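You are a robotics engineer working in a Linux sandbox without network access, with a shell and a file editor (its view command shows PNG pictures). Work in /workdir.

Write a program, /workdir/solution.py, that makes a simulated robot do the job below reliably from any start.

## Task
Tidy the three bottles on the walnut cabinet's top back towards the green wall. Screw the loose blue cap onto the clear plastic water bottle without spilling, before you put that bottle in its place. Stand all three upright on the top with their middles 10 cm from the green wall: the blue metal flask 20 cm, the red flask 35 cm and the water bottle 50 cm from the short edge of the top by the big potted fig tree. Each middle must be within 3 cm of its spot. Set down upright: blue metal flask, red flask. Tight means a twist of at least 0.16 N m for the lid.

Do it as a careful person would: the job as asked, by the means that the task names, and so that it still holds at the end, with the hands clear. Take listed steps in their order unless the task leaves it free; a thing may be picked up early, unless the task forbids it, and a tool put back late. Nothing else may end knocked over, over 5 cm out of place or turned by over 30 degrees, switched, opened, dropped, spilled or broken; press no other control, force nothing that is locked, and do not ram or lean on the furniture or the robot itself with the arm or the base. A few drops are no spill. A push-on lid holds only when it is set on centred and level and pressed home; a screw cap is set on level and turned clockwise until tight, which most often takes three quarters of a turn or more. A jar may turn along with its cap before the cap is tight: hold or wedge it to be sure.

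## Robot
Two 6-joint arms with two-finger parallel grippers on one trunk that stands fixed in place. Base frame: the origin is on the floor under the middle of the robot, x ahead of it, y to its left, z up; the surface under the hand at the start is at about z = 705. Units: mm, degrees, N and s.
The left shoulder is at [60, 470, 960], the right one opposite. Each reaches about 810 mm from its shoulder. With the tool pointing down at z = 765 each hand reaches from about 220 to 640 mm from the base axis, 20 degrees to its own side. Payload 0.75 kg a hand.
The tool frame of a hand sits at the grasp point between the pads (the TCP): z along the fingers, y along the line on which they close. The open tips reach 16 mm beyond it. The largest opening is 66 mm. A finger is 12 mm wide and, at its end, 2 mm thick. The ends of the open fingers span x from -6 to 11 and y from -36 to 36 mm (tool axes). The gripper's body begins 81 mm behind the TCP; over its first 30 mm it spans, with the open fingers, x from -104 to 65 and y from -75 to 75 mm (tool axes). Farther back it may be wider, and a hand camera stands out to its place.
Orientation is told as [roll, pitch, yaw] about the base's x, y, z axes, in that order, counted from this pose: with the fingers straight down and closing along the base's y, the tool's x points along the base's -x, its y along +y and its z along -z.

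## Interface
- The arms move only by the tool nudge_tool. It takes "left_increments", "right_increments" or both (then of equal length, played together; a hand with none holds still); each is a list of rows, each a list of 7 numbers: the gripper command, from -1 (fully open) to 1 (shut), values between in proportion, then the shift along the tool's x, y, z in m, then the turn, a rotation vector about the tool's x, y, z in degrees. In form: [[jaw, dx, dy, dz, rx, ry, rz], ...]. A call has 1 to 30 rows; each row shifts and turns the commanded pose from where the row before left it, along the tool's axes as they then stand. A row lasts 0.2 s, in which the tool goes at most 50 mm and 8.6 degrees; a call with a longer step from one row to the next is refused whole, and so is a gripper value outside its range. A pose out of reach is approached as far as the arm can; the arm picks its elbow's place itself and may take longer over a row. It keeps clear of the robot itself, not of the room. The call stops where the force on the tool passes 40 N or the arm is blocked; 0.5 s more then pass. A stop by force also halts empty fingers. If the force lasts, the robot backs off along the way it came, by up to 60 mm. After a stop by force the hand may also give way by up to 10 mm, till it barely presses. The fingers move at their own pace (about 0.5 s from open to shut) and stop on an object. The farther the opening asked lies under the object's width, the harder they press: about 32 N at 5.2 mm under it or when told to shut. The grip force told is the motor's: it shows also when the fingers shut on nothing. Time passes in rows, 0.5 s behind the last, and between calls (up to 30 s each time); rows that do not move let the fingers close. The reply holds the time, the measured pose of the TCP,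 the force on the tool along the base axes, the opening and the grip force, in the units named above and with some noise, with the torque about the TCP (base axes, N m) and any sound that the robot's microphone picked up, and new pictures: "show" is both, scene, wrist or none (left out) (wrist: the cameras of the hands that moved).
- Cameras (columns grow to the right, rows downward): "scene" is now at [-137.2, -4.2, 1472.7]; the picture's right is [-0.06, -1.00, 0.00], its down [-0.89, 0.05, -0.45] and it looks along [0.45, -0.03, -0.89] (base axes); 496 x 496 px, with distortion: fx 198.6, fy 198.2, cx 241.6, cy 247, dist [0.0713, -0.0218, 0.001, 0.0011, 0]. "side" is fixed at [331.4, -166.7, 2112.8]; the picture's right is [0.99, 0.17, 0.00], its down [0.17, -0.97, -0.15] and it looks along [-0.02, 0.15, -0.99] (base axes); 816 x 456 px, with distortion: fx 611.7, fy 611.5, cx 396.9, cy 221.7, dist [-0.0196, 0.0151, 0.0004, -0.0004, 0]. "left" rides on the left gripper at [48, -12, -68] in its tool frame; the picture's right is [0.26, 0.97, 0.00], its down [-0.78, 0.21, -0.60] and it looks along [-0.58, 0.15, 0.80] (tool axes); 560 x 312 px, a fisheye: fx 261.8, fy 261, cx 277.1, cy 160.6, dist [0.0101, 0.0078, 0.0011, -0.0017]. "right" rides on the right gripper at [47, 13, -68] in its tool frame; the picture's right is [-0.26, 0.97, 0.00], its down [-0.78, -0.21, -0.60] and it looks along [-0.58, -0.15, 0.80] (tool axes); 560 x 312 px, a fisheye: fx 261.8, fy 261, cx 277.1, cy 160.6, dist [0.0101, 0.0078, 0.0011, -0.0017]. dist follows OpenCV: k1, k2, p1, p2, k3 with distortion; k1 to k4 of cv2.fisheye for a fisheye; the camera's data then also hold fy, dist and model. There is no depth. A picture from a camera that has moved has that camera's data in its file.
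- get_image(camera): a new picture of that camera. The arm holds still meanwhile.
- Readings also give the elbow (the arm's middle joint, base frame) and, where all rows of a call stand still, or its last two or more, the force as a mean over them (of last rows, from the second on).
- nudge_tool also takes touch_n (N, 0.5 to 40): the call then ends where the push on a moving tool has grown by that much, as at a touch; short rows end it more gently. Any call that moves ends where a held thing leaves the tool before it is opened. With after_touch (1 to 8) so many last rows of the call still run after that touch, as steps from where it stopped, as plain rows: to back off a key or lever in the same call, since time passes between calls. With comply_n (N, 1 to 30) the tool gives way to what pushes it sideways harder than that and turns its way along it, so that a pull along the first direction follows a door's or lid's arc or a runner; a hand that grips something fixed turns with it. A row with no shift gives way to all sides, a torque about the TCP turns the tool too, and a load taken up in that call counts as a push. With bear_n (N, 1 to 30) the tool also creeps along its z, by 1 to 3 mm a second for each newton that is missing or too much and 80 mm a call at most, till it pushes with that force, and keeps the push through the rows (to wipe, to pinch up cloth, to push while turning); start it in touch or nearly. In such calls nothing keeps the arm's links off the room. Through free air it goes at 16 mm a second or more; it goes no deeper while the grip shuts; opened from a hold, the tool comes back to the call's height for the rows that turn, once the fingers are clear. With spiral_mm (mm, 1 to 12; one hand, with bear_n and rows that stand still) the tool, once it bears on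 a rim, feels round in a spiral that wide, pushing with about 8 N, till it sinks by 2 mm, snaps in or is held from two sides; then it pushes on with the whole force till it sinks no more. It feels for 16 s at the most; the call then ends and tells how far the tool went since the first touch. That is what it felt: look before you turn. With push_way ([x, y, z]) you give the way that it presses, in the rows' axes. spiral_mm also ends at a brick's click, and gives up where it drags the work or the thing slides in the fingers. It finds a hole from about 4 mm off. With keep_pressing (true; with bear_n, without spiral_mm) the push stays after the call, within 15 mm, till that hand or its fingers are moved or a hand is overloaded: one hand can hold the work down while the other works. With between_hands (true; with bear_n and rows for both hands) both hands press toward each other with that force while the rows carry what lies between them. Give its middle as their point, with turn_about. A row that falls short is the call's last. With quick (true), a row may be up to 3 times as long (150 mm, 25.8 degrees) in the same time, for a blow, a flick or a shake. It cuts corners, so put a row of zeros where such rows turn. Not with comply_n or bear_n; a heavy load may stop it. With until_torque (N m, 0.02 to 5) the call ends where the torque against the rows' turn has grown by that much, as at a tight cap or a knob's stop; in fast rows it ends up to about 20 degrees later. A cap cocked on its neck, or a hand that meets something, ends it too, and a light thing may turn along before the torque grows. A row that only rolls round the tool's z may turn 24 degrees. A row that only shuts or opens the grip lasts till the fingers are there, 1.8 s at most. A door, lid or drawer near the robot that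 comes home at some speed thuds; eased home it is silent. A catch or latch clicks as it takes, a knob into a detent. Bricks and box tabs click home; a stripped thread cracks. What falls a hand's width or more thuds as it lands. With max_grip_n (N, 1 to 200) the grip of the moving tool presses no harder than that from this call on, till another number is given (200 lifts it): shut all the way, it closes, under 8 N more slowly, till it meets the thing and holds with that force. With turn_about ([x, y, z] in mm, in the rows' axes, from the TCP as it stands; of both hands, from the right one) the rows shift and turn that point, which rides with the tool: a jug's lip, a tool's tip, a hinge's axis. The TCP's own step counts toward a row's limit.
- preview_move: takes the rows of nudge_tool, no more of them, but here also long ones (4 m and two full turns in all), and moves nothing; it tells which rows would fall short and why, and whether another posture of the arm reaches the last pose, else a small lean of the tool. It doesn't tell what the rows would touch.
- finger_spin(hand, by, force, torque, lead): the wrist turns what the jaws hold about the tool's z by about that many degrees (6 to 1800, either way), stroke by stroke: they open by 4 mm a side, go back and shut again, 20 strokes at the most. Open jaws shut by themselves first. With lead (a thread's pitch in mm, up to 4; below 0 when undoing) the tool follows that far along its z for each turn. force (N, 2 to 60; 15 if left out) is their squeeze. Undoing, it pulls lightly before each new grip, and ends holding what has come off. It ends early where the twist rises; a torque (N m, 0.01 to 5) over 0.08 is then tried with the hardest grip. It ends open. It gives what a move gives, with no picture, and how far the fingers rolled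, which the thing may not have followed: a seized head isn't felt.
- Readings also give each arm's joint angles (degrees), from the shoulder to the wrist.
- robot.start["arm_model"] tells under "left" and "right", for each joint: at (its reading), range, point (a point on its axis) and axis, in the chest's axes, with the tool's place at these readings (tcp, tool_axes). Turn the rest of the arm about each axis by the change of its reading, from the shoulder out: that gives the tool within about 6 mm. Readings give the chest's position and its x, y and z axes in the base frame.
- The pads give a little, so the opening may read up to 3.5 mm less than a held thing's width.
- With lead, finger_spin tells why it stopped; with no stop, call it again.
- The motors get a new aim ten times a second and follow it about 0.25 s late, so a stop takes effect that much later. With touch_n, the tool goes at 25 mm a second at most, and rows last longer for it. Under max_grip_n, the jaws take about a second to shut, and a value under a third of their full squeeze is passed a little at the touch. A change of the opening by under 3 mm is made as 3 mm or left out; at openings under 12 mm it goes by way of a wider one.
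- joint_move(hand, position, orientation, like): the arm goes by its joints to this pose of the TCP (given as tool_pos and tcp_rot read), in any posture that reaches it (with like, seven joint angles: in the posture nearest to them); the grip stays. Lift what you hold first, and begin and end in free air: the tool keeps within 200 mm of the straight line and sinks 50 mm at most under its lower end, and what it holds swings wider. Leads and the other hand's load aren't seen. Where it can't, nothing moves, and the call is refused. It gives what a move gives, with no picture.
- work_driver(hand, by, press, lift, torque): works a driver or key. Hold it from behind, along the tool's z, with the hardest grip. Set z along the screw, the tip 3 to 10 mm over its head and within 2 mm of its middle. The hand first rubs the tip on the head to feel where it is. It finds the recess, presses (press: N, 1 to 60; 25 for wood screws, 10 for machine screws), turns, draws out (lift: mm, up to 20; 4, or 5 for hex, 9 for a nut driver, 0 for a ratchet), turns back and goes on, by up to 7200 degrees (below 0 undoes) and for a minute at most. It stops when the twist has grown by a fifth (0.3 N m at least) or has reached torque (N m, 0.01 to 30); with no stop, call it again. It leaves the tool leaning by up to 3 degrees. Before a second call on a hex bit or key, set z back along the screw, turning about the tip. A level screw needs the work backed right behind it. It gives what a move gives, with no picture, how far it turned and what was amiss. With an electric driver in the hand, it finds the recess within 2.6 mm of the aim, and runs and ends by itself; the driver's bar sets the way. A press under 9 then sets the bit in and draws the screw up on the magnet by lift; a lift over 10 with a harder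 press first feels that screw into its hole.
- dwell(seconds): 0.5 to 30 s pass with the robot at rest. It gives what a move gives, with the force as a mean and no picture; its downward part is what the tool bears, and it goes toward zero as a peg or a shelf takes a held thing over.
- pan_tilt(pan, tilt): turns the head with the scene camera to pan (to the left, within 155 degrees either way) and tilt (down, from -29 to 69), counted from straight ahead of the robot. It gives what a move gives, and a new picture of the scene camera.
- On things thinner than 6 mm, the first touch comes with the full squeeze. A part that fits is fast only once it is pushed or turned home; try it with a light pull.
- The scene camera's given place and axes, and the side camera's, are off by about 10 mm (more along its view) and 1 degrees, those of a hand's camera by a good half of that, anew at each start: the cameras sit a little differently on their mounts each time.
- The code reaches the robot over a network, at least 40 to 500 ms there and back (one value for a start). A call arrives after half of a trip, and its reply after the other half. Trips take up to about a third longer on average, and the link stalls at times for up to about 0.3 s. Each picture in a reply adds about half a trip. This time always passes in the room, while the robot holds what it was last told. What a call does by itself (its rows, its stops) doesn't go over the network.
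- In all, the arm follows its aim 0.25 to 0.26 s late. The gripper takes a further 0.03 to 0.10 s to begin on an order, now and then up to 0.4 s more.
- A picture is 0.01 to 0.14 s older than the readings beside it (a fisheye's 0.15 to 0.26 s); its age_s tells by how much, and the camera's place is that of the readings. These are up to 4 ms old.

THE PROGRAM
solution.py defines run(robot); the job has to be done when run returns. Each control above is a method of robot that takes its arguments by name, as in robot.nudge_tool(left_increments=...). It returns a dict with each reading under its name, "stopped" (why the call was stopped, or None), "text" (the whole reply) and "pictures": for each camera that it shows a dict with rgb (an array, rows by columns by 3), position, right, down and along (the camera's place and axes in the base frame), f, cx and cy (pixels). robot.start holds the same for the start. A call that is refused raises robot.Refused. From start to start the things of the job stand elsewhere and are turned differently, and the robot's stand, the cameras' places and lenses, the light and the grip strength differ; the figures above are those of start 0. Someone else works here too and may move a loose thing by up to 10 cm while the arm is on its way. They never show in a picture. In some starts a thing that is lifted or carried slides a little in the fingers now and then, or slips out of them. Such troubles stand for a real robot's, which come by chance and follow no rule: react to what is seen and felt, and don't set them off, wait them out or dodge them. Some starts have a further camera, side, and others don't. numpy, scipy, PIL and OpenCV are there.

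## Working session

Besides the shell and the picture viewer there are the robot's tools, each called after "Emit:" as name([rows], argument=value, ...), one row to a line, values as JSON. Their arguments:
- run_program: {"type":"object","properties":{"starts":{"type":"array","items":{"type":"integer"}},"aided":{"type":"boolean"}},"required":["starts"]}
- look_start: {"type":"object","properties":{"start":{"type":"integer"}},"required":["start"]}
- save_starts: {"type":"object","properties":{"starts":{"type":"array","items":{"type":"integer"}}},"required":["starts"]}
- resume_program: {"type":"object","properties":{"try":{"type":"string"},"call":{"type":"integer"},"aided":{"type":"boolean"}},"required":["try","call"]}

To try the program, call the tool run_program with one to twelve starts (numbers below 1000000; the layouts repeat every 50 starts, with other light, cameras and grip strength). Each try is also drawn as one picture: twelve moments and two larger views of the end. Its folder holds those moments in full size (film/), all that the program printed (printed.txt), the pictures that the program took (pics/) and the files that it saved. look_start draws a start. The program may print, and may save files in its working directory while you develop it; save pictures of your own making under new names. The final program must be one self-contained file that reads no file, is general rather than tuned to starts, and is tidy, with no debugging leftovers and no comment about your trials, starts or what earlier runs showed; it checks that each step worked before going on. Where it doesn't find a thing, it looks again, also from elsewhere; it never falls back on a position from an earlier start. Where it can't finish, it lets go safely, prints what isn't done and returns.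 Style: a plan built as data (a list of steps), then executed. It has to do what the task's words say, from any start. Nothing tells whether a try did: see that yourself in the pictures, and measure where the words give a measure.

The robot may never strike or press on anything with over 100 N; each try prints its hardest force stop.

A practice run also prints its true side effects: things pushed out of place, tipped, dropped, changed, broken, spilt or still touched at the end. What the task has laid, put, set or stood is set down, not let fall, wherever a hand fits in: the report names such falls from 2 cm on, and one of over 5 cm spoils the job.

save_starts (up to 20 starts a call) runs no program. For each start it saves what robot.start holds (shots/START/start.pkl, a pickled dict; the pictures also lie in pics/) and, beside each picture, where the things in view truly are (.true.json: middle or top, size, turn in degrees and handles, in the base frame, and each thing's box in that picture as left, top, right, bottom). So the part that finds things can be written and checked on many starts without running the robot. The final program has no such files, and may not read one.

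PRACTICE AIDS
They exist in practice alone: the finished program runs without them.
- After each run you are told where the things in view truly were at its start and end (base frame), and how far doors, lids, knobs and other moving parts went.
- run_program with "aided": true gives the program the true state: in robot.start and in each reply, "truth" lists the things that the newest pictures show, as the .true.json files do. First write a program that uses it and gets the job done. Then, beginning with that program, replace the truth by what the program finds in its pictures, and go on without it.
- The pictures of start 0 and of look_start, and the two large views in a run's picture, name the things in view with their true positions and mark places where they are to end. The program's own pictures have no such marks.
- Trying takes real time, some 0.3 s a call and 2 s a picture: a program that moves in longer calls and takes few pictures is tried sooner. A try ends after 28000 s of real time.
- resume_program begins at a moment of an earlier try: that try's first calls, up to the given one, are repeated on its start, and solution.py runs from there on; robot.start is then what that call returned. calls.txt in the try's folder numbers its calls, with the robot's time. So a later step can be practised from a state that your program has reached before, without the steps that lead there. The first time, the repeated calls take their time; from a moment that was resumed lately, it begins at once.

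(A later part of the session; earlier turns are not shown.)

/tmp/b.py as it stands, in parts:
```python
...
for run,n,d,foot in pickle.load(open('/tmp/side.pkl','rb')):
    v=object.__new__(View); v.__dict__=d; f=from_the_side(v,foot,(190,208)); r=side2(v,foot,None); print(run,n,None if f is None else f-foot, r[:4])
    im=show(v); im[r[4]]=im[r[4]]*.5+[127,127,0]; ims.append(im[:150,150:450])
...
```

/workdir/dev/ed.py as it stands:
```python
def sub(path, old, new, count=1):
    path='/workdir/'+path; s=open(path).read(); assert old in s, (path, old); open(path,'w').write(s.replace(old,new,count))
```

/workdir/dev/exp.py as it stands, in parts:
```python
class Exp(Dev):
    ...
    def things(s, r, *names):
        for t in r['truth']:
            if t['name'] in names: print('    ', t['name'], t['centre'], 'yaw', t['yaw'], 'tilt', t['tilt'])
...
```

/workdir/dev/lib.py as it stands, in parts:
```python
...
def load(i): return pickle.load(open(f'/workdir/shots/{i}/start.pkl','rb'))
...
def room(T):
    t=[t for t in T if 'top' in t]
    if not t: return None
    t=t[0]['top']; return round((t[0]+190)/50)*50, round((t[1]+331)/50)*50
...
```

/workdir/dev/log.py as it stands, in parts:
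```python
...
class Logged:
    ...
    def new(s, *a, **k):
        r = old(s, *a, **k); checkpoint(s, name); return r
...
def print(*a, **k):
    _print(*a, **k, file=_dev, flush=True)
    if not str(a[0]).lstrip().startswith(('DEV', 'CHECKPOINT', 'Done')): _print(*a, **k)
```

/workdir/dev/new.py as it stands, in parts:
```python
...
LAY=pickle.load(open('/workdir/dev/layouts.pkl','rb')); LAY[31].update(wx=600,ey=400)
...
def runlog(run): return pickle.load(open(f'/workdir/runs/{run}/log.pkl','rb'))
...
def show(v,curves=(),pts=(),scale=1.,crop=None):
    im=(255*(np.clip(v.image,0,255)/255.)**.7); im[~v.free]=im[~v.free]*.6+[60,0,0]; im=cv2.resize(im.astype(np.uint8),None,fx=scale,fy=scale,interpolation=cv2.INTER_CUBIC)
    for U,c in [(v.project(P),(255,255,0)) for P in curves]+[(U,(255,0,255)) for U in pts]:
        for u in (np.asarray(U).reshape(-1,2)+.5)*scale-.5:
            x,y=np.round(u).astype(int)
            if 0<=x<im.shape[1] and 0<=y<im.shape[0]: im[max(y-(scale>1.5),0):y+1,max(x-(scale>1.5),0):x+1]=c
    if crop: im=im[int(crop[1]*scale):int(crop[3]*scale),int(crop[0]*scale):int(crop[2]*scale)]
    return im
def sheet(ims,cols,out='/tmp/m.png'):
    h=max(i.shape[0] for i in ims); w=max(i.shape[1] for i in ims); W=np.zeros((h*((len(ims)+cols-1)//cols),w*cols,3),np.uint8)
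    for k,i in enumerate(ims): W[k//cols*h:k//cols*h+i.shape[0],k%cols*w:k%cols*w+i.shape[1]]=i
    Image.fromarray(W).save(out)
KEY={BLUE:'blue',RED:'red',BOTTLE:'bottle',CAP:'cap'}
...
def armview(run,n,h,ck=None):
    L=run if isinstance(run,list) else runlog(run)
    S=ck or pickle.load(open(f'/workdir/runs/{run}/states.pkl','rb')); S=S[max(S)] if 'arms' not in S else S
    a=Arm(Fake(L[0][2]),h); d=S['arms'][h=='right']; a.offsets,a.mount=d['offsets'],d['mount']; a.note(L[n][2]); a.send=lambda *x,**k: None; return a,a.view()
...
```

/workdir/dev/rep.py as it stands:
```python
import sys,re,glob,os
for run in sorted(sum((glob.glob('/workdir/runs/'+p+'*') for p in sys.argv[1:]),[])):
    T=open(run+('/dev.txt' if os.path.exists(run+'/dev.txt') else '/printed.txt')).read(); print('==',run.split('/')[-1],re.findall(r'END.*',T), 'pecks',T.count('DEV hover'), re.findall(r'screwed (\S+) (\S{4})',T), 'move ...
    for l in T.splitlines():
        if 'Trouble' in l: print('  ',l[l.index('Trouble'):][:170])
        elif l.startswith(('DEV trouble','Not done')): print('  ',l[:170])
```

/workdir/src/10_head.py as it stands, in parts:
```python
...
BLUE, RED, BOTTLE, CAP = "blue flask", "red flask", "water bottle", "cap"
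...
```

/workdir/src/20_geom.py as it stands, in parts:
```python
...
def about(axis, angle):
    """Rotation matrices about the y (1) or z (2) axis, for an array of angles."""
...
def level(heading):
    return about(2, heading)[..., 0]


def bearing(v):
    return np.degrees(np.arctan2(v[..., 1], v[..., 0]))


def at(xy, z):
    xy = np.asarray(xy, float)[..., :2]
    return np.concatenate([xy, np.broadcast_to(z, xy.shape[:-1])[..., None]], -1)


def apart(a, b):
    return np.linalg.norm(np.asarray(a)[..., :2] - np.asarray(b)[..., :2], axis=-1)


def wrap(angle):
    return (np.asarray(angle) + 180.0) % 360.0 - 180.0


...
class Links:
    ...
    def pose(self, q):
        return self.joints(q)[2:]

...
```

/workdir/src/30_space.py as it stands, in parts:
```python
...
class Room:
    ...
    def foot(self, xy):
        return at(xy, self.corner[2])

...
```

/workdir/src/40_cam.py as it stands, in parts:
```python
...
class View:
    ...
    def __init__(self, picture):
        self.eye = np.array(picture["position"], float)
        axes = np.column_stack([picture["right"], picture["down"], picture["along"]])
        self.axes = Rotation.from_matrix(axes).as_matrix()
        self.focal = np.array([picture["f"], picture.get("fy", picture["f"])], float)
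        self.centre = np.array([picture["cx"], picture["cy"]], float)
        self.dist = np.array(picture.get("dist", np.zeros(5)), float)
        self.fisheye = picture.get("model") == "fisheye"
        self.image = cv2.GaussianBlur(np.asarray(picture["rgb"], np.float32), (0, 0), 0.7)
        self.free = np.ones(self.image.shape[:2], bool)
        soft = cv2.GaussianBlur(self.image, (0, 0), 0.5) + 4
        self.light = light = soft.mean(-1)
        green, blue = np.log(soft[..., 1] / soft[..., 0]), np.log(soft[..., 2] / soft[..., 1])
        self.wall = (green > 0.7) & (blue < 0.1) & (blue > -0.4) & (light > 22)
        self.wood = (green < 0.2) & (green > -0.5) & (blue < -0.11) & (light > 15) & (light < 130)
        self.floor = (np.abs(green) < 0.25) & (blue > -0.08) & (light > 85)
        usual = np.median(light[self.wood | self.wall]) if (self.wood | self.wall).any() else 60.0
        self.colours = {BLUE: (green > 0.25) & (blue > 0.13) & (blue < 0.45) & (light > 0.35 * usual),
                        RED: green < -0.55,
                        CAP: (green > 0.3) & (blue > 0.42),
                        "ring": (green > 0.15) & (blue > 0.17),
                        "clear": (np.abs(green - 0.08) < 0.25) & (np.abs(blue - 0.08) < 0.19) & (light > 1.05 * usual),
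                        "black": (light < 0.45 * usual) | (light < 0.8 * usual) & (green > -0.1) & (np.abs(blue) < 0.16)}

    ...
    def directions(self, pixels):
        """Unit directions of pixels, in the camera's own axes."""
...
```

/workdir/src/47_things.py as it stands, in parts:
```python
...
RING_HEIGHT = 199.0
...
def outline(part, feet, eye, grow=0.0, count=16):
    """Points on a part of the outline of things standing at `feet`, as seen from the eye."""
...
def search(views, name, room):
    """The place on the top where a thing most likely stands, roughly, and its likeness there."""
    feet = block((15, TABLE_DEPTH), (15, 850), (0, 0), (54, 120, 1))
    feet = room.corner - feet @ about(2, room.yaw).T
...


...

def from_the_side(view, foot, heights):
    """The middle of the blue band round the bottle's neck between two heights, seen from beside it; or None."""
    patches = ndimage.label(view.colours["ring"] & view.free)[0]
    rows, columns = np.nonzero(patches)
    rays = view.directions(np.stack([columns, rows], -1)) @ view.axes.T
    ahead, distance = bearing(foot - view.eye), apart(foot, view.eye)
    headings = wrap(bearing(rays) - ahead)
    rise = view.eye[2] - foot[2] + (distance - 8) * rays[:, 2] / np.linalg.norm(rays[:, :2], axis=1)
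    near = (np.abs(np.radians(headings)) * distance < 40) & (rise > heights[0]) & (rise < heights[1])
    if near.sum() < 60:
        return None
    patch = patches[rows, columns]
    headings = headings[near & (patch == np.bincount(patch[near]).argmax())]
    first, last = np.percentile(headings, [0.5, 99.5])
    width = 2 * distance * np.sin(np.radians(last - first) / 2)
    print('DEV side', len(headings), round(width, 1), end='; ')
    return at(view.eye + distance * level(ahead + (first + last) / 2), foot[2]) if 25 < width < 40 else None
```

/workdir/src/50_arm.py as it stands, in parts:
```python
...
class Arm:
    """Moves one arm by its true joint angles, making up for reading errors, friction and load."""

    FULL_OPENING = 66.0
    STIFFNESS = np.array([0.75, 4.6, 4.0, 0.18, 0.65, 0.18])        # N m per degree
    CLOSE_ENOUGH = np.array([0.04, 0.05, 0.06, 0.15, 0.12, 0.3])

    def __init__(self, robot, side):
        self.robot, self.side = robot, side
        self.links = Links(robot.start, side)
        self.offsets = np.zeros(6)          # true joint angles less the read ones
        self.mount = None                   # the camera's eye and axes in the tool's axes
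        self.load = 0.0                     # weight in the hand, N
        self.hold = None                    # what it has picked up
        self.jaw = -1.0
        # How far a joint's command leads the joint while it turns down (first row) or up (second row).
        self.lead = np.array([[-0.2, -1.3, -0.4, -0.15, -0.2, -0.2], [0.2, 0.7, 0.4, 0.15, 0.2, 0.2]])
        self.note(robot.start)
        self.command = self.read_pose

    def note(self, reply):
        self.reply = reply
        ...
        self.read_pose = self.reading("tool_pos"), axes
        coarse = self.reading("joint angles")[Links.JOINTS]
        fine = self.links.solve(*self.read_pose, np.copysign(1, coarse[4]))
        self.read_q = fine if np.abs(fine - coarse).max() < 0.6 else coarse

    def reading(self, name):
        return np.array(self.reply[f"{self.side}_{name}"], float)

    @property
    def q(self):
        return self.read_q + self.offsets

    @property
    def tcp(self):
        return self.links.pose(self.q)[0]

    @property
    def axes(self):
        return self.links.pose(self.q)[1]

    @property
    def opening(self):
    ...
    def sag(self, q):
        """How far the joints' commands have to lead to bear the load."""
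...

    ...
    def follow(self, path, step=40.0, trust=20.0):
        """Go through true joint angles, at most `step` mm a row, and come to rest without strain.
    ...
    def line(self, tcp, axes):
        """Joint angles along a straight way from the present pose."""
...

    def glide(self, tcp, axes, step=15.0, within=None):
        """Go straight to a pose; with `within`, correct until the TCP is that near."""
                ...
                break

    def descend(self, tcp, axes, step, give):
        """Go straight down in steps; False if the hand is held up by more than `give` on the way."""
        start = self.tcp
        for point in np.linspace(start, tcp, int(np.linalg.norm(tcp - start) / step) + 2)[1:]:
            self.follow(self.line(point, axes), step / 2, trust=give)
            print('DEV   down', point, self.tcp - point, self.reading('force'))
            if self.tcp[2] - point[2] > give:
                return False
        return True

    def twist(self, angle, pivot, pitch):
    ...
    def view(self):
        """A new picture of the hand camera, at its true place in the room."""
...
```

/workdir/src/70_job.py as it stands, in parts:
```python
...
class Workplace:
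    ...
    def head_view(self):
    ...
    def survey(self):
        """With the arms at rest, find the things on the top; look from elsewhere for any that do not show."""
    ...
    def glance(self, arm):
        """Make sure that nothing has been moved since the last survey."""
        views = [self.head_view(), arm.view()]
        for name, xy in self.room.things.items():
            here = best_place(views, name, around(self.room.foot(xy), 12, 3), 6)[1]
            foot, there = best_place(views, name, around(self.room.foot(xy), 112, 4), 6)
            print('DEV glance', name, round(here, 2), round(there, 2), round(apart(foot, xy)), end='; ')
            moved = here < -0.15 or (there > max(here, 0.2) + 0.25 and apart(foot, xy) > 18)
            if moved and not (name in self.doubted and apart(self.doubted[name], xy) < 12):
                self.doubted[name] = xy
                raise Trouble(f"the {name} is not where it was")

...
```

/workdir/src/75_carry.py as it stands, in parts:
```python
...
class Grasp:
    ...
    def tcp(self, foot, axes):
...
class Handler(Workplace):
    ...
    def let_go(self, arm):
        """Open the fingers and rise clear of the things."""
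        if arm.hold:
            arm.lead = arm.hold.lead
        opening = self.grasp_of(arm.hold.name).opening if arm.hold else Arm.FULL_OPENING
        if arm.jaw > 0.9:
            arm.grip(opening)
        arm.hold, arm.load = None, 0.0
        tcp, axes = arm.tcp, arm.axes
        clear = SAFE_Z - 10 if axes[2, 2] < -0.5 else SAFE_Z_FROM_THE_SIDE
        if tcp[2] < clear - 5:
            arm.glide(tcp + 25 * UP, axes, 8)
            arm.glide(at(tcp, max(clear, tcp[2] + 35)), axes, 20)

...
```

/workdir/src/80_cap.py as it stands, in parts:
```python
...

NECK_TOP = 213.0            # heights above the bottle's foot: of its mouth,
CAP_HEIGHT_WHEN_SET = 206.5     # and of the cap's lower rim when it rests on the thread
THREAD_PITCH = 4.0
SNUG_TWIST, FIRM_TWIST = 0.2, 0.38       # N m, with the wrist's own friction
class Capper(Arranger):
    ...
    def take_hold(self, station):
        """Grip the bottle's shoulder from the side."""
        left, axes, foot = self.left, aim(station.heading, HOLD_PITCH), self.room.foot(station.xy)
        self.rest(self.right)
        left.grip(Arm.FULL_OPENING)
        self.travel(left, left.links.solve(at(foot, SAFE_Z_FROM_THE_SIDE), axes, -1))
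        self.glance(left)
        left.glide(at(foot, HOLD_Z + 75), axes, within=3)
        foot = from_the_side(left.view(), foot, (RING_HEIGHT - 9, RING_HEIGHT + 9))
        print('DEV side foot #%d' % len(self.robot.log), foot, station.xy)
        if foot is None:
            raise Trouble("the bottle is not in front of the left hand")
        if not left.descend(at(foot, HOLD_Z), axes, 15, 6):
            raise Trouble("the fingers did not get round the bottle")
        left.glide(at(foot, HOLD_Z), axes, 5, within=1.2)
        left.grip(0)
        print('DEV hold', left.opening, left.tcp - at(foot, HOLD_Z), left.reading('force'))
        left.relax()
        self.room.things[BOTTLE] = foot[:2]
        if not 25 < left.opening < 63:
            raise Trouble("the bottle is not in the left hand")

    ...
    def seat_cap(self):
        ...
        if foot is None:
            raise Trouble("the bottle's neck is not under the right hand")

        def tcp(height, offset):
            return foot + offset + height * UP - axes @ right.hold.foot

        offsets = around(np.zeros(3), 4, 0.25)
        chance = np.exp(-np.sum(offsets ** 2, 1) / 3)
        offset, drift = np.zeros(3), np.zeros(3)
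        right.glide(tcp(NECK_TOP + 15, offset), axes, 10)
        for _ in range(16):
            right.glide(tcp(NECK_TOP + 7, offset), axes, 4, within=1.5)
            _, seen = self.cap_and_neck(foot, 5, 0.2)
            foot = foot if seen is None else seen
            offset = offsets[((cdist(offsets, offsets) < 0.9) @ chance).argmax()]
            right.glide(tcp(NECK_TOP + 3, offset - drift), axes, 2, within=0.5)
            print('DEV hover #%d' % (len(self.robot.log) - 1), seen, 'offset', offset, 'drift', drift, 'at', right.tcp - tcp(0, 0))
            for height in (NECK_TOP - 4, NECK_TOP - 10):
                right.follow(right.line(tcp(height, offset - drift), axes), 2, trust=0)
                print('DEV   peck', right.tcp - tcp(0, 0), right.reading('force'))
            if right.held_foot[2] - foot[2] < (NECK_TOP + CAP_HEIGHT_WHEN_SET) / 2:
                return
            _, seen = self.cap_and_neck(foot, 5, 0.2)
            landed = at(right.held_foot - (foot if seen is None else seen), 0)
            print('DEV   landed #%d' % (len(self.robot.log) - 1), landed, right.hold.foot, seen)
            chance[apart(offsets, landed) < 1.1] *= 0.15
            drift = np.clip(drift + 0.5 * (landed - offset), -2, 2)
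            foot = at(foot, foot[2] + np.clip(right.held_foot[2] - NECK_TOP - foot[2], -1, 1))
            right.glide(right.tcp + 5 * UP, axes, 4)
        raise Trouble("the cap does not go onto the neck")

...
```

View /tmp/m.png

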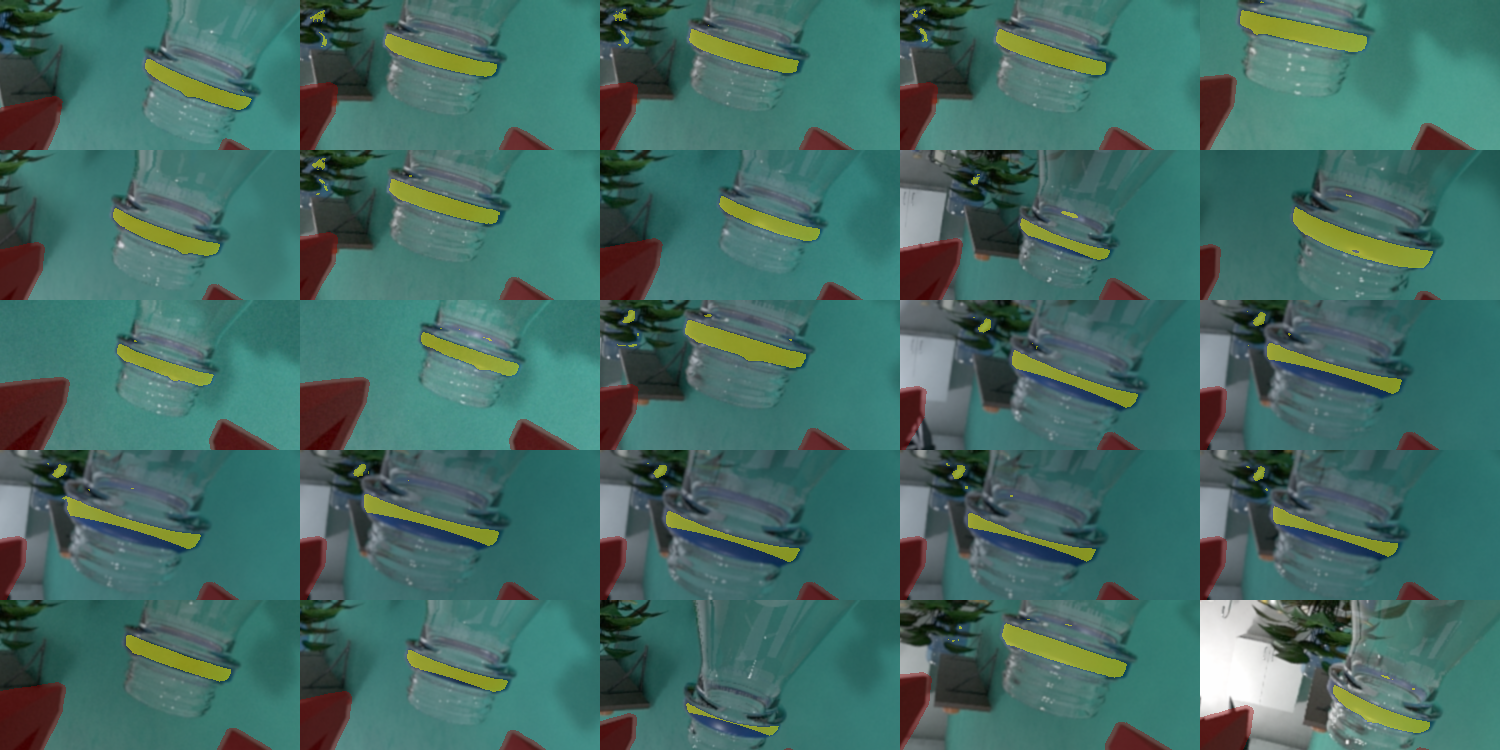

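```bash
cd /workdir; cat > /tmp/e.py <<'E'
exec(open('/workdir/dev/ed.py').read())
s=open('/workdir/src/47_things.py').read()
s=s[:s.index('def from_the_side')]+'''def from_the_side(view, foot):
    """The bottle's foot, from the blue ring round its neck as seen from beside it; or None."""
    rows, columns = np.nonzero(view.colours["ring"] & view.free)
    rays = view.directions(np.stack([columns, rows], -1)) @ view.axes.T
    ahead, distance = bearing(foot - view.eye), apart(foot, view.eye)
    headings = wrap(bearing(rays) - ahead)
    rise = view.eye[2] - foot[2] + (distance - 8) * rays[:, 2] / np.linalg.norm(rays[:, :2], axis=1)
    near = (np.abs(np.radians(headings)) * distance < 40) & (np.abs(rise - RING_HEIGHT) < 22)
    if near.sum() < 200:
        return None
    mask, blueness = np.zeros(view.free.shape, bool), view.blueness[rows, columns]
    mask[rows, columns] = near & (blueness > 0.5 * np.percentile(blueness[near], 85))
    patch = ndimage.label(ndimage.binary_opening(mask, np.ones((5, 5))))[0][rows, columns]
    if not patch.any():
        return None
    first, last = np.percentile(headings[patch == np.bincount(patch[patch > 0]).argmax()], [0.5, 99.5])
    width = 2 * distance * np.sin(np.radians(last - first) / 2)
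    print('DEV side', patch.astype(bool).sum(), round(width, 1), round(np.median(rise[patch > 0])), end='; ')
    return at(view.eye + distance * level(ahead + (first + last) / 2), foot[2]) if 22 < width < 40 else None


'''
open('/workdir/src/47_things.py','w').write(s)
sub('src/40_cam.py','''        self.wall = (green''','''        self.blueness = blue
        self.wall = (green''')
sub('src/80_cap.py','from_the_side(left.view(), foot, (RING_HEIGHT - 9, RING_HEIGHT + 9))','from_the_side(left.view(), foot)')
# command offset
sub('src/50_arm.py','''    CLOSE_ENOUGH =''','''    DROOP = np.array([0, 0.9, 0.3, 0, 0.05, 0])                     # of a joint beyond its command
    FRICTION = np.array([0.2, 1.0, 0.4, 0.15, 0.2, 0.2])
    CLOSE_ENOUGH =''')
sub('src/50_arm.py','''        self.lead = np.array([[-0.2, -1.3, -0.4, -0.15, -0.2, -0.2], [0.2, 0.7, 0.4, 0.15, 0.2, 0.2]])
        self.note(robot.start)
        self.command = self.read_pose
''','''        self.lead = np.array([-self.FRICTION, self.FRICTION]) - self.DROOP
        self.note(robot.start)
        self.command = self.likely_command()
''')
sub('src/50_arm.py','''    def reading(self, name):''','''    def likely_command(self):
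        """The commanded pose under which the arm would rest where it is read to be."""
        return self.links.pose(self.read_q - self.DROOP + self.sag(self.read_q))

    def reading(self, name):''')
sub('src/50_arm.py','''                self.command = self.read_pose
''','''                self.command = self.likely_command()
''')
sub('src/50_arm.py','''        """Go straight down in steps; False if the hand is held up by more than `give` on the way."""
        start = self.tcp
        for point in np.linspace(start, tcp, int(np.linalg.norm(tcp - start) / step) + 2)[1:]:
            self.follow(self.line(point, axes), step / 2, trust=give)
            print('DEV   down', point, self.tcp - point, self.reading('force'))
            if self.tcp[2] - point[2] > give:
                return False
        return True
''','''        """Go straight down in steps; False if the hand stays more than `give` above a step, tried twice."""
        start = self.tcp
        for point in np.linspace(start, tcp, int(np.linalg.norm(tcp - start) / step) + 2)[1:]:
            lead = self.lead.copy()
            for _ in range(2):
                self.follow(self.line(point, axes), step / 2)
                print('DEV   down', point, self.tcp - point, self.reading('force'))
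                if self.tcp[2] - point[2] < give:
                    break
            else:
                self.lead = lead
                return False
        return True
''')
sub('src/50_arm.py','''    @property
    def held_foot(self):''','''    @property
    def shut(self):
        return self.jaw > 0.9

    @property
    def held_foot(self):''')
sub('src/75_carry.py','if arm.jaw > 0.9:','if arm.shut:')
sub('src/70_job.py','''        """Make sure that nothing has been moved since the last survey."""
        views = [self.head_view(), arm.view()]
        for name, xy in self.room.things.items():
''','''        """Make sure that nothing that stands free has been moved since the last survey."""
        views = [self.head_view(), arm.view()]
        for name, xy in self.room.things.items():
            if name == BOTTLE and self.left.shut:
                continue
''')
# seating
sub('src/80_cap.py','''NECK_TOP = 213.0            # heights above the bottle's foot: of its mouth,
CAP_HEIGHT_WHEN_SET = 206.5     # and of the cap's lower rim when it rests on the thread
''','''NECK_TOP = 211.0        # height of the cap's lower rim above the bottle's foot, when it bears on the mouth
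SINKING = 6.0           # how far it goes over the neck until it meets the thread
''')
sub('src/80_cap.py','''        offset, drift = np.zeros(3), np.zeros(3)
        right.glide(tcp(NECK_TOP + 15, offset), axes, 10)
        for _ in range(16):
            right.glide(tcp(NECK_TOP + 7, offset), axes, 4, within=1.5)
''','''        offset, drift, seated = np.zeros(3), np.zeros(3), foot[2] + NECK_TOP - SINKING / 2
        right.glide(tcp(NECK_TOP + 17, offset), axes, 10)
        for _ in range(16):
            right.glide(tcp(NECK_TOP + 9, offset), axes, 4, within=1.5)
''')
sub('src/80_cap.py','tcp(NECK_TOP + 3, offset - drift)','tcp(NECK_TOP + 5, offset - drift)')
sub('src/80_cap.py','(NECK_TOP - 4, NECK_TOP - 10)','(NECK_TOP - 2, NECK_TOP - 8)')
sub('src/80_cap.py','''            if right.held_foot[2] - foot[2] < (NECK_TOP + CAP_HEIGHT_WHEN_SET) / 2:
                return
''','''            if right.held_foot[2] < seated:
                return
            seated = max(seated + 0.25, right.held_foot[2] - 0.7 * SINKING)
''')
sub('src/80_cap.py','- NECK_TOP - foot[2], -1, 1))','- NECK_TOP - foot[2], -1.5, 1.5))')
E
python3 /tmp/e.py; sed -i 's/from_the_side(v,foot,(190,208))/from_the_side((setattr(v,"blueness",np.log((v.image[...,2]+4)\/(v.image[...,1]+4))),v)[1],foot)/; s/, r\[:4\])/)/' /tmp/b.py; python3 /tmp/b.py; sed -n 55,100p src/80_cap.py
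```

```text
DEV side 1646 29.7 201; 025_start3 116 [4.9 5.  0. ]
DEV side 1790 28.5 204; 026_start1 192 [0.1 0.  0. ]
DEV side 1761 28.1 204; 026_start1 204 [-0.2 -0.1  0. ]
DEV side 1809 28.6 204; 026_start1 216 [-0.3 -0.2  0. ]
DEV side 2349 29.1 204; 026_start16 120 [ -8.1 -10.9   0. ]
DEV side 1620 29.8 203; 026_start24 138 [4.  3.8 0. ]
DEV side 1817 28.3 203; 029_start1 129 [-2.1 -1.3  0. ]
DEV side 1440 28.2 200; 029_start2 127 [-1.1 -1.2  0. ]
DEV side 1198 29.6 206; 029_start4 169 [2. 1. 0.]
DEV side 2889 29.4 204; 029_start5 86 [2.3 3.5 0. ]
DEV side 1313 30.6 203; 029_start6 122 [-0.8 -1.3  0. ]
DEV side 1396 30.5 203; 029_start6 178 [-0.1 -0.2  0. ]
DEV side 2312 31.2 198; 029_start7 151 [-0.6 -0.4  0. ]
DEV side 2571 32.4 207; 030_start10 101 [9.  3.9 0. ]
DEV side 2858 32.5 208; 030_start10 129 [-0. -0.  0.]
DEV side 2727 32.4 207; 030_start10 141 [-0.2 -0.1  0. ]
DEV side 2850 32.6 207; 030_start10 154 [-0.2 -0.1  0. ]
DEV side 2684 32.0 208; 030_start10 174 [-0.1 -0.   0. ]
DEV side 2438 31.8 208; 030_start10 189 [-0. -0.  0.]
DEV side 2419 32.0 208; 030_start10 208 [0.1 0.  0. ]
DEV side 1595 29.5 200; 030_start11 130 [-0.9 -1.   0. ]
DEV side 1375 29.7 206; 030_start12 128 [1.  0.8 0. ]
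DEV side 923 28.4 209; 030_start13 93 [2.8 2.4 0. ]
DEV side 2417 29.4 204; 030_start8 83 [3.9 1.7 0. ]
DEV side 1473 27.5 203; 030_start9 126 [5.5 1.5 0. ]
        if cap is not None:
            right.hold.foot = right.axes.T @ (cap - right.tcp)
        view.cover(right.held_foot + RADIUS[CAP] * level(np.arange(0, 360, 30)), 2)
        return cap, measure([view], RING, foot, reach, free_height)

    def seat_cap(self):
        """Set the cap onto the neck, with light tries round the spot where it is seen to fit."""
        right, axes, foot = self.right, self.over_neck(), self.room.foot(self.room.things[BOTTLE])
        self.travel(right, right.reach(at(foot, SAFE_Z + 18), axes))
        cap, foot = self.cap_and_neck(foot, 16, 2.0)
        print('DEV far #%d' % (len(self.robot.log) - 1), right.hold.foot, foot)
        if cap is None:
            raise Trouble("the cap does not sit well in the right hand")
        if foot is None:
            raise Trouble("the bottle's neck is not under the right hand")

        def tcp(height, offset):
            return foot + offset + height * UP - axes @ right.hold.foot

        offsets = around(np.zeros(3), 4, 0.25)
        chance = np.exp(-np.sum(offsets ** 2, 1) / 3)
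        offset, drift, seated = np.zeros(3), np.zeros(3), foot[2] + NECK_TOP - SINKING / 2
        right.glide(tcp(NECK_TOP + 17, offset), axes, 10)
        for _ in range(16):
            right.glide(tcp(NECK_TOP + 9, offset), axes, 4, within=1.5)
            _, seen = self.cap_and_neck(foot, 5, 0.2)
            foot = foot if seen is None else seen
            offset = offsets[((cdist(offsets, offsets) < 0.9) @ chance).argmax()]
            right.glide(tcp(NECK_TOP + 5, offset - drift), axes, 2, within=0.5)
            print('DEV hover #%d' % (len(self.robot.log) - 1), seen, 'offset', offset, 'drift', drift, 'at', right.tcp - tcp(0, 0))
            for height in (NECK_TOP - 2, NECK_TOP - 8):
                right.follow(right.line(tcp(height, offset - drift), axes), 2, trust=0)
                print('DEV   peck', right.tcp - tcp(0, 0), right.reading('force'))
            if right.held_foot[2] < seated:
                return
            seated = max(seated + 0.25, right.held_foot[2] - 0.7 * SINKING)
            _, seen = self.cap_and_neck(foot, 5, 0.2)
            landed = at(right.held_foot - (foot if seen is None else seen), 0)
            print('DEV   landed #%d' % (len(self.robot.log) - 1), landed, right.hold.foot, seen)
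            chance[apart(offsets, landed) < 1.1] *= 0.15
            drift = np.clip(drift + 0.5 * (landed - offset), -2, 2)
            foot = at(foot, foot[2] + np.clip(right.held_foot[2] - NECK_TOP - foot[2], -1.5, 1.5))
            right.glide(right.tcp + 5 * UP, axes, 4)
        raise Trouble("the cap does not go onto the neck")

    def wind_back(self):
```

```bash
cd /workdir; for s in 9 13; do grep -B8 -A8 "has slid" runs/030_start$s/dev.txt | cut -c1-200; echo; done
```

```text
DEV   down [527.9 138.  910. ] [-1.3 -0.2 -1.8] [ 1.5 -2.7 -1.7]
DEV   down [528.  138.  900.2] [0.1 0.3 0.5] [ 2.4 -3.4 -2. ]
DEV   down [524.8 136.6 895. ] [-1.1 -0.6 -0.8] [-6.5  7.5 -3.2]
DEV   down [521.5 134.8 889.4] [-0.3  0.1 -2.6] [ 6.9 -9.3 -0.4]
DEV   down [518.2 133.  883.7] [-0.8  0.2 -1.1] [ 6.9 -9.1 -1. ]
DEV grip 61.6 [-0.8  0.1 -0.9]
DEV mark #342 0.7; DEV lifted [2.5 1.  1. ] 61.6
DEV mark #348 0.6; DEV leg [ 1.9 -3.1  8.8] 63.6 [ 6.6 -6.1 -0.5]
Trouble: the red flask has slid in the left hand.
DEV trouble at #355 4 ['attempt', 'stand', 'move', 'check_hold']
DEV   set -2.0 [ 9.7 -1.4 22. ] [10.2 -5.6 14.9]
DEV survey {'blue flask': ([506.0, 244.0], 1.87), 'red flask': ([511.0, 106.0], 2.07), 'water bottle': ([409.0, -95.0], 3.81)}

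CHECKPOINT 364 survey t 586.3
Done: stand the red flask on its spot.
DEV survey {'blue flask': ([501.0, 245.0], 1.83), 'red flask': ([511.0, 106.0], 2.06), 'water bottle': ([410.0, -95.0], 3.85)}


DEV   down [456.4  71.8 921.8] [-1.7  0.9 -4.5] [-2.4  3.2 -4.2]
DEV   down [456.3  71.8 912.4] [ 0.  -0.3  0.5] [-0.3 -0.5 -3. ]
DEV   down [456.1  71.8 903.1] [ 0.2  0.2 -0.7] [ 1.7 -0.3 -0.9]
DEV   down [452.3  75.8 894.5] [ 0.2 -0.7  4.4] [ 0.7 -2.2  0.3]
DEV   down [448.4  79.6 886.6] [-0.6  0.  -0.4] [ 2.2 -0.9 -0.5]
DEV grip 61.2 [ 0.5 -0.  -0. ]
DEV mark #264 0.7; DEV lifted [ 1.5 -0.3  2.2] 61.2
DEV mark #268 0.5; DEV leg [ 1.2 -1.   6.4] 62.6 [-1.2  0.6 -3.1]
Trouble: the red flask has slid in the left hand.
DEV trouble at #269 4 ['attempt', 'stand', 'move', 'check_hold']
DEV   set -2.0 [ 5.5 -6.7 20.4] [ 2.3 -3.2  4.8]
DEV survey {'blue flask': ([564.0, 191.0], 1.7), 'red flask': ([473.0, 60.0], 1.89), 'water bottle': ([374.0, -90.0], 3.52)}

CHECKPOINT 278 survey t 544.0
DEV plan red flask left pitch 50 headings -45 -16 gap 40 via [514.6  54.8] to [556.7  49.9]
DEV glance blue flask 0.71 0.88 28; DEV glance red flask 1.15 1.15 0; DEV glance water bottle 1.69 1.72 4; DEV measure red flask [0.66] 88 95 [0.57, 0.47, 0.26]; DEV sight #285 red flask [473.9  64.  
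DEV measure red flask [0.52] 68 81 [0.19, 0.18, 0.18]; DEV sight #293 red flask [475.3  63.5 708.7]
```

```bash
cd /workdir; cat > /tmp/a.py <<'E'
exec(open('/workdir/dev/new.py').read())
import re,glob,os
np.set_printoptions(precision=0,suppress=True,linewidth=200)
print(LAY[8])
for run in sorted(glob.glob('/workdir/runs/02[569]_*')+glob.glob('/workdir/runs/030_*')):
    f=run+'/dev.txt' if os.path.exists(run+'/dev.txt') else run+'/printed.txt'; T=open(f).read(); run=run.split('/')[-1]; k=int(run.split('start')[1])
    m=re.search(r'DEV survey (\{.*\})',T); 
    if not m: continue
    d=eval(m.group(1)); c=np.array(re.search(r'DEV \[(.*?)\] (\S+)',T).group(1).split(),float); yaw=float(re.search(r'DEV \[(.*?)\] (\S+)',T).group(2))
    lay=LAY[k]; out=[]
    for name,(xy,s) in d.items():
        p=about(2,-yaw)[:2,:2]@(np.array(xy)-c[:2])+[lay['wx'],lay['ey']]
        out.append(p-np.array(lay[KEY[name]])[:2])
    print(run,*out)
E
python3 /tmp/a.py
```

```text
{'wx': 600, 'ey': 350, 'blue': (339.0, 254.0), 'red': (255.0, 0.0), 'bottle': [321.0, -122.0], 'cap': [300.0, -268.0]}
025_start1 [-4. -3.] [-1.  1.] [-3.  2.] [-0.  2.]
025_start3 [-5. -2.] [-2. -3.] [-4. -8.] [-1.  0.]
026_start1 [-4. -2.] [-2.  1.] [-2.  2.] [-1.  3.]
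026_start16 [ 1. -0.] [0. 1.] [-2.  2.] [1. 2.]
026_start24 [-3. -3.] [-2.  1.] [-2. -6.] [-6. -3.]
029_start1 [-3. -2.] [-1.  2.] [-1.  3.] [-1.  2.]
029_start2 [-4. -0.] [1. 1.] [-1.  6.] [4. 6.]
029_start4 [-1. -0.] [-1. -2.] [-2. -3.] [-2. -4.]
029_start5 [-1.  2.] [-3. -2.] [-3. -3.] [-1. -0.]
029_start6 [-2. -5.] [-1. -0.] [-1.  3.] [1. 4.]
029_start7 [-1. -0.] [-1.  0.] [0. 6.] [ 0. -0.]
030_start10 [ 0. -1.] [ 1. -3.] [-4. -7.] [-0. -0.]
030_start11 [-2.  0.] [-1.  2.] [1. 1.] [0. 0.]
030_start12 [-2.  0.] [-2. -2.] [-0. -2.] [-0. -1.]
030_start13 [-5. -2.] [-3. -3.] [-2. -3.] [-1. -3.]
030_start8 [-3. -2.] [-2. -0.] [-1. -2.] [-1. -2.]
030_start9 [-2. -3.] [-2.  2.] [3. 4.] [1. 3.]
```

```bash
cd /workdir; grep -E "DEV (survey|plan|station)|sight #|Done" runs/026_start16/printed.txt | sed 's/.*DEV sight/sight/' | cut -c1-200; echo;  grep -E "DEV (survey|plan|station)|sight #|Done" runs/029_start6/printed.txt | sed 's/.*DEV sight/sight/' | cut -c1-200 | tail -22
```

```text
Done: find the wall and the top's short edge.
DEV survey {'blue flask': ([335.0, 290.0], 1.44), 'red flask': ([277.0, 164.0], 1.28), 'water bottle': ([255.0, -94.0], 1.19), 'cap': ([258.0, -219.0], 1.49)}
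DEV plan cap right pitch 62 headings 132 104 gap 20 via [ 277.6 -244. ] to [ 297.1 -269. ]
DEV plan water bottle right pitch 90 headings 63 44 gap 67 via [ 396.5 -148.4] to [ 396.5 -148.4]
DEV station [ 396.5 -148.4] -45 ['cap', 'water bottle'] 1.12
sight #53 cap [ 255.2 -218.   701.5]
sight #59 cap [ 256.1 -218.9  702.9]
DEV survey {'blue flask': ([335.0, 290.0], 1.44), 'red flask': ([277.0, 164.0], 1.27), 'water bottle': ([255.0, -94.0], 1.5), 'cap': ([300.0, -270.0], 1.95)}
DEV plan water bottle right pitch 90 headings 63 45 gap 69 via [ 396.4 -128.4] to [ 396.4 -128.4]
DEV station [ 396.4 -128.4] -45 ['water bottle'] 0.2
sight #84 water bottle [257.1 -95.8 704.8]
sight #92 water bottle [257.3 -95.5 704.2]
DEV survey {'blue flask': ([335.0, 290.0], 1.4), 'red flask': ([277.0, 164.0], 1.32), 'water bottle': ([398.0, -129.0], 3.47), 'cap': ([300.0, -270.0], 1.95)}
DEV station [ 403.7 -119.3] -40 [] -0.76
sight #136 cap [ 299.8 -269.7  701. ]
sight #141 cap [ 299.9 -269.8  701.8]
Done: screw the cap onto the water bottle.
DEV survey {'blue flask': ([335.0, 290.0], 1.43), 'red flask': ([275.0, 164.0], 1.34), 'water bottle': ([398.0, -129.0], 3.53)}
DEV plan blue flask left pitch 58 headings -41 -34 gap 41 via [395.  245.7] to [454.5 201.9]
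sight #200 blue flask [331.5 290.9 704.7]
sight #208 blue flask [332.8 289.9 704.4]
DEV survey {'blue flask': ([454.0, 204.0], 1.87), 'red flask': ([277.0, 164.0], 1.31), 'water bottle': ([398.0, -129.0], 3.6)}
Done: stand the blue flask on its spot.
DEV survey {'blue flask': ([454.0, 204.0], 1.97), 'red flask': ([277.0, 164.0], 1.31), 'water bottle': ([398.0, -129.0], 3.59)}
DEV plan red flask left pitch 58 headings -55 -15 gap 41 via [366.  108.2] to [455.4  51.9]
sight #252 red flask [274.9 164.  705.6]
sight #258 red flask [276.1 162.4 704.8]
DEV survey {'blue flask': ([457.0, 206.0], 1.6), 'red flask': ([458.0, 52.0], 1.77), 'water bottle': ([398.0, -129.0], 3.87)}
Done: stand the red flask on its spot.
DEV survey {'blue flask': ([457.0, 204.0], 1.6), 'red flask': ([459.0, 51.0], 1.75), 'water bottle': ([398.0, -129.0], 3.94)}
DEV plan water bottle right pitch 62 headings 45 43 gap 47 via [ 426.7 -114.8] to [456.2 -98.1]
sight #307 water bottle [ 401.7 -127.1  700.9]
sight #313 water bottle [ 400.6 -127.9  701.9]
DEV survey {'blue flask': ([457.0, 203.0], 1.85), 'red flask': ([459.0, 53.0], 1.78), 'water bottle': ([457.0, -93.0], 3.56)}
DEV plan water bottle right pitch 62 headings 43 43 gap 37 via [461. -93.] to [456.2 -98.1]
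sight #339 water bottle [461.2 -91.8 700.6]
sight #342 water bottle [460.6 -92.7 701.7]
DEV survey {'blue flask': ([458.0, 204.0], 1.98), 'red flask': ([458.0, 52.0], 1.83), 'water bottle': ([455.0, -99.0], 3.59)}
Done: stand the water bottle on its spot.
DEV survey {'blue flask': ([457.0, 204.0], 2.01), 'red flask': ([459.0, 51.0], 1.72), 'water bottle': ([455.0, -99.0], 3.56)}
Done: check the whole row.

sight #260 blue flask [291.3 261.  707.1]
sight #267 blue flask [292.8 259.7 706.1]
DEV survey {'blue flask': ([515.0, 149.0], 1.75), 'red flask': ([366.0, 84.0], 1.34), 'water bottle': ([424.0, -138.0], 3.05)}
Done: stand the blue flask on its spot.
DEV survey {'blue flask': ([512.0, 151.0], 1.78), 'red flask': ([366.0, 84.0], 1.41), 'water bottle': ([424.0, -138.0], 3.05)}
DEV plan red flask left pitch 58 headings -52 -55 gap 31 via [504.1   1.5] to [504.1   1.5]
sight #314 red flask [363.1  85.9 708.1]
sight #320 red flask [365.5  84.  706.6]
DEV survey {'blue flask': ([513.0, 149.0], 1.75), 'red flask': ([506.0, -20.0], 1.83), 'water bottle': ([422.0, -138.0], 3.66)}
DEV plan red flask left pitch 50 headings -48 -15 gap 37 via [505.3  -9.2] to [504.1   1.5]
sight #361 red flask [503.7 -15.2 707.7]
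sight #369 red flask [504.5 -15.5 706.9]
DEV survey {'blue flask': ([515.0, 147.0], 1.8), 'red flask': ([509.0, 1.0], 1.84), 'water bottle': ([422.0, -138.0], 3.6)}
Done: stand the red flask on its spot.
DEV survey {'blue flask': ([515.0, 150.0], 1.79), 'red flask': ([510.0, 1.0], 1.84), 'water bottle': ([422.0, -139.0], 3.6)}
DEV plan water bottle right pitch 62 headings 42 36 gap 45 via [ 463.2 -144.1] to [ 504.1 -148.5]
sight #411 water bottle [ 426.9 -138.2  701.6]
sight #418 water bottle [ 426.2 -138.8  701.7]
DEV survey {'blue flask': ([513.0, 148.0], 1.75), 'red flask': ([510.0, -0.0], 1.96), 'water bottle': ([503.0, -149.0], 3.17)}
Done: stand the water bottle on its spot.
DEV survey {'blue flask': ([515.0, 147.0], 1.77), 'red flask': ([509.0, -0.0], 1.9), 'water bottle': ([503.0, -149.0], 3.25)}
Done: check the whole row.
```

```bash
cd /workdir; awk '/sight #320/,/sight #361/' runs/029_start6/printed.txt | cut -c1-200 | grep -v "DEV   down"; python3 dev/rep.py 029_start6
```

```text
DEV measure red flask [0.28] 46 49 [0.44, 0.26, 0.35]; DEV sight #320 red flask [365.5  84.  706.6]
DEV grip 62.6 [ 0.3  2.7 -1.3]
DEV mark #329 0.3; DEV lifted [-0.3 -0.3  0.2] 62.6
DEV mark #333 0.3; DEV leg [ 0.5 -0.6  4.4] 62.6 [-8.2 11.3 -5.4]
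DEV mark #335 0.3; DEV leg [ 0.3 -0.3 -0.7] 62.6 [ 3.5 -3.7 -2.7]
DEV mark #337 0.3; DEV leg [-1.9 -0.2  0.5] 62.6 [-12.   12.6  -5.9]
DEV mark #339 0.3; DEV leg [-0.2 -0.5 -2.3] 62.6 [-13.4  13.9  -6.3]
DEV mark #341 0.3; DEV leg [ 0.9  0.4 -1.2] 62.6 [-1.6  2.  -2.8]
DEV mark #344 0.2; DEV   set -2.0 [ 0.8 -2.2  1.1] [-8.3  7.7 -3.7]
DEV   set -7.0 [ 1.8 -4.4  1. ] [ 0.   2.1 -1.9]
DEV survey {'blue flask': ([513.0, 149.0], 1.75), 'red flask': ([506.0, -20.0], 1.83), 'water bottle': ([422.0, -138.0], 3.66)}

CHECKPOINT 354 survey t 616.9
DEV plan red flask left pitch 50 headings -48 -15 gap 37 via [505.3  -9.2] to [504.1   1.5]
DEV glance blue flask 0.36 0.38 4; DEV glance red flask 0.85 0.85 4; DEV glance water bottle 1.76 1.72 4; DEV measure red flask [0.6] 71 91 [0.57, 0.47, 0.33]; DEV sight #361 red flask [503.7 -15.2 70
== 029_start6 ['END t 750.2 calls 442'] pecks 1 [('275.0', '0.45')] moves 6
   Trouble: the cap does not sit well in the right hand.
   DEV trouble at #153 5 ['attempt', 'cap_bottle', 'new', 'seat_cap', 'cap_and_neck']
```

```bash
cd /workdir; cat > /tmp/a.py <<'E'
exec(open('/workdir/dev/new.py').read())
import re,glob,os,builtins
np.set_printoptions(precision=1,suppress=True,linewidth=200)
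ims=[]
for run in ['029_start6','030_start11','030_start13','030_start8']:
    d='/workdir/runs/'+run; f=d+'/dev.txt' if os.path.exists(d+'/dev.txt') else d+'/printed.txt'; T=open(f).read()
    L=runlog(run); S=pickle.load(open(d+'/states.pkl','rb')); S=S[max(S)]
    for m in re.finditer(r'sight #(\d+) (\w+ flask) \[([^\]]*)\]\n(?:DEV   down.*\n)+DEV grip (\S+).*\n((?:DEV mark.*\n)+)',T):
        name=m.group(2); foot=np.array(m.group(3).split(),float); marks=[int(x) for x in re.findall(r'mark #(\d+)',m.group(5))]
        if 'left' not in L[marks[0]][2]['pictures']: continue
        out=[]; loc=None
        for n in (marks[0],marks[1],marks[-1]):
            a,v=armview(L,n,'left',S)
            if loc is None: loc=a.axes.T@(foot-a.tcp)
            ft=a.tcp+a.axes@loc; h=bearing(a.axes[:,2])
            # tilt from the side edges
            best=None
            pts=outline(("near",name,33,221),ft,v.eye,0,30); seam=outline(("near",name,33,185),ft,v.eye,0,30); sides=outline(("side",name,33,10,33,215),ft,v.eye,0,40)
            if len(ims)<12: ims.append(show(v,[pts,sides,outline(("near",name,33,0),ft,v.eye,0,30)]))
        print(run,name,m.group(4),marks)
sheet(ims,3)
E
python3 /tmp/a.py
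```

```text
029_start6 blue flask 62.3 [276, 279, 281, 283, 285, 287, 289, 291, 294]
029_start6 red flask 62.6 [329, 333, 335, 337, 339, 341, 344]
029_start6 red flask 61.4 [378, 384, 391]
030_start11 red flask 62.4 [102, 104, 106, 108, 110, 114]
030_start11 blue flask 62.4 [225, 228, 230, 232, 234, 236, 239]
030_start11 red flask 61.9 [271, 275, 277, 279, 281, 283, 285, 287, 289, 293]
030_start13 red flask 61.5 [66, 70, 72, 74, 77]
030_start13 blue flask 61.2 [216, 219, 221, 223, 225, 227, 229, 232]
030_start13 red flask 61.2 [264, 268]
030_start13 red flask 61.5 [302, 305, 307, 309, 313]
030_start8 blue flask 61.4 [188, 191, 193, 195, 197, 199, 201, 204]
030_start8 red flask 61.4 [238, 241, 243, 245, 247, 249, 251, 253, 255, 258]
```

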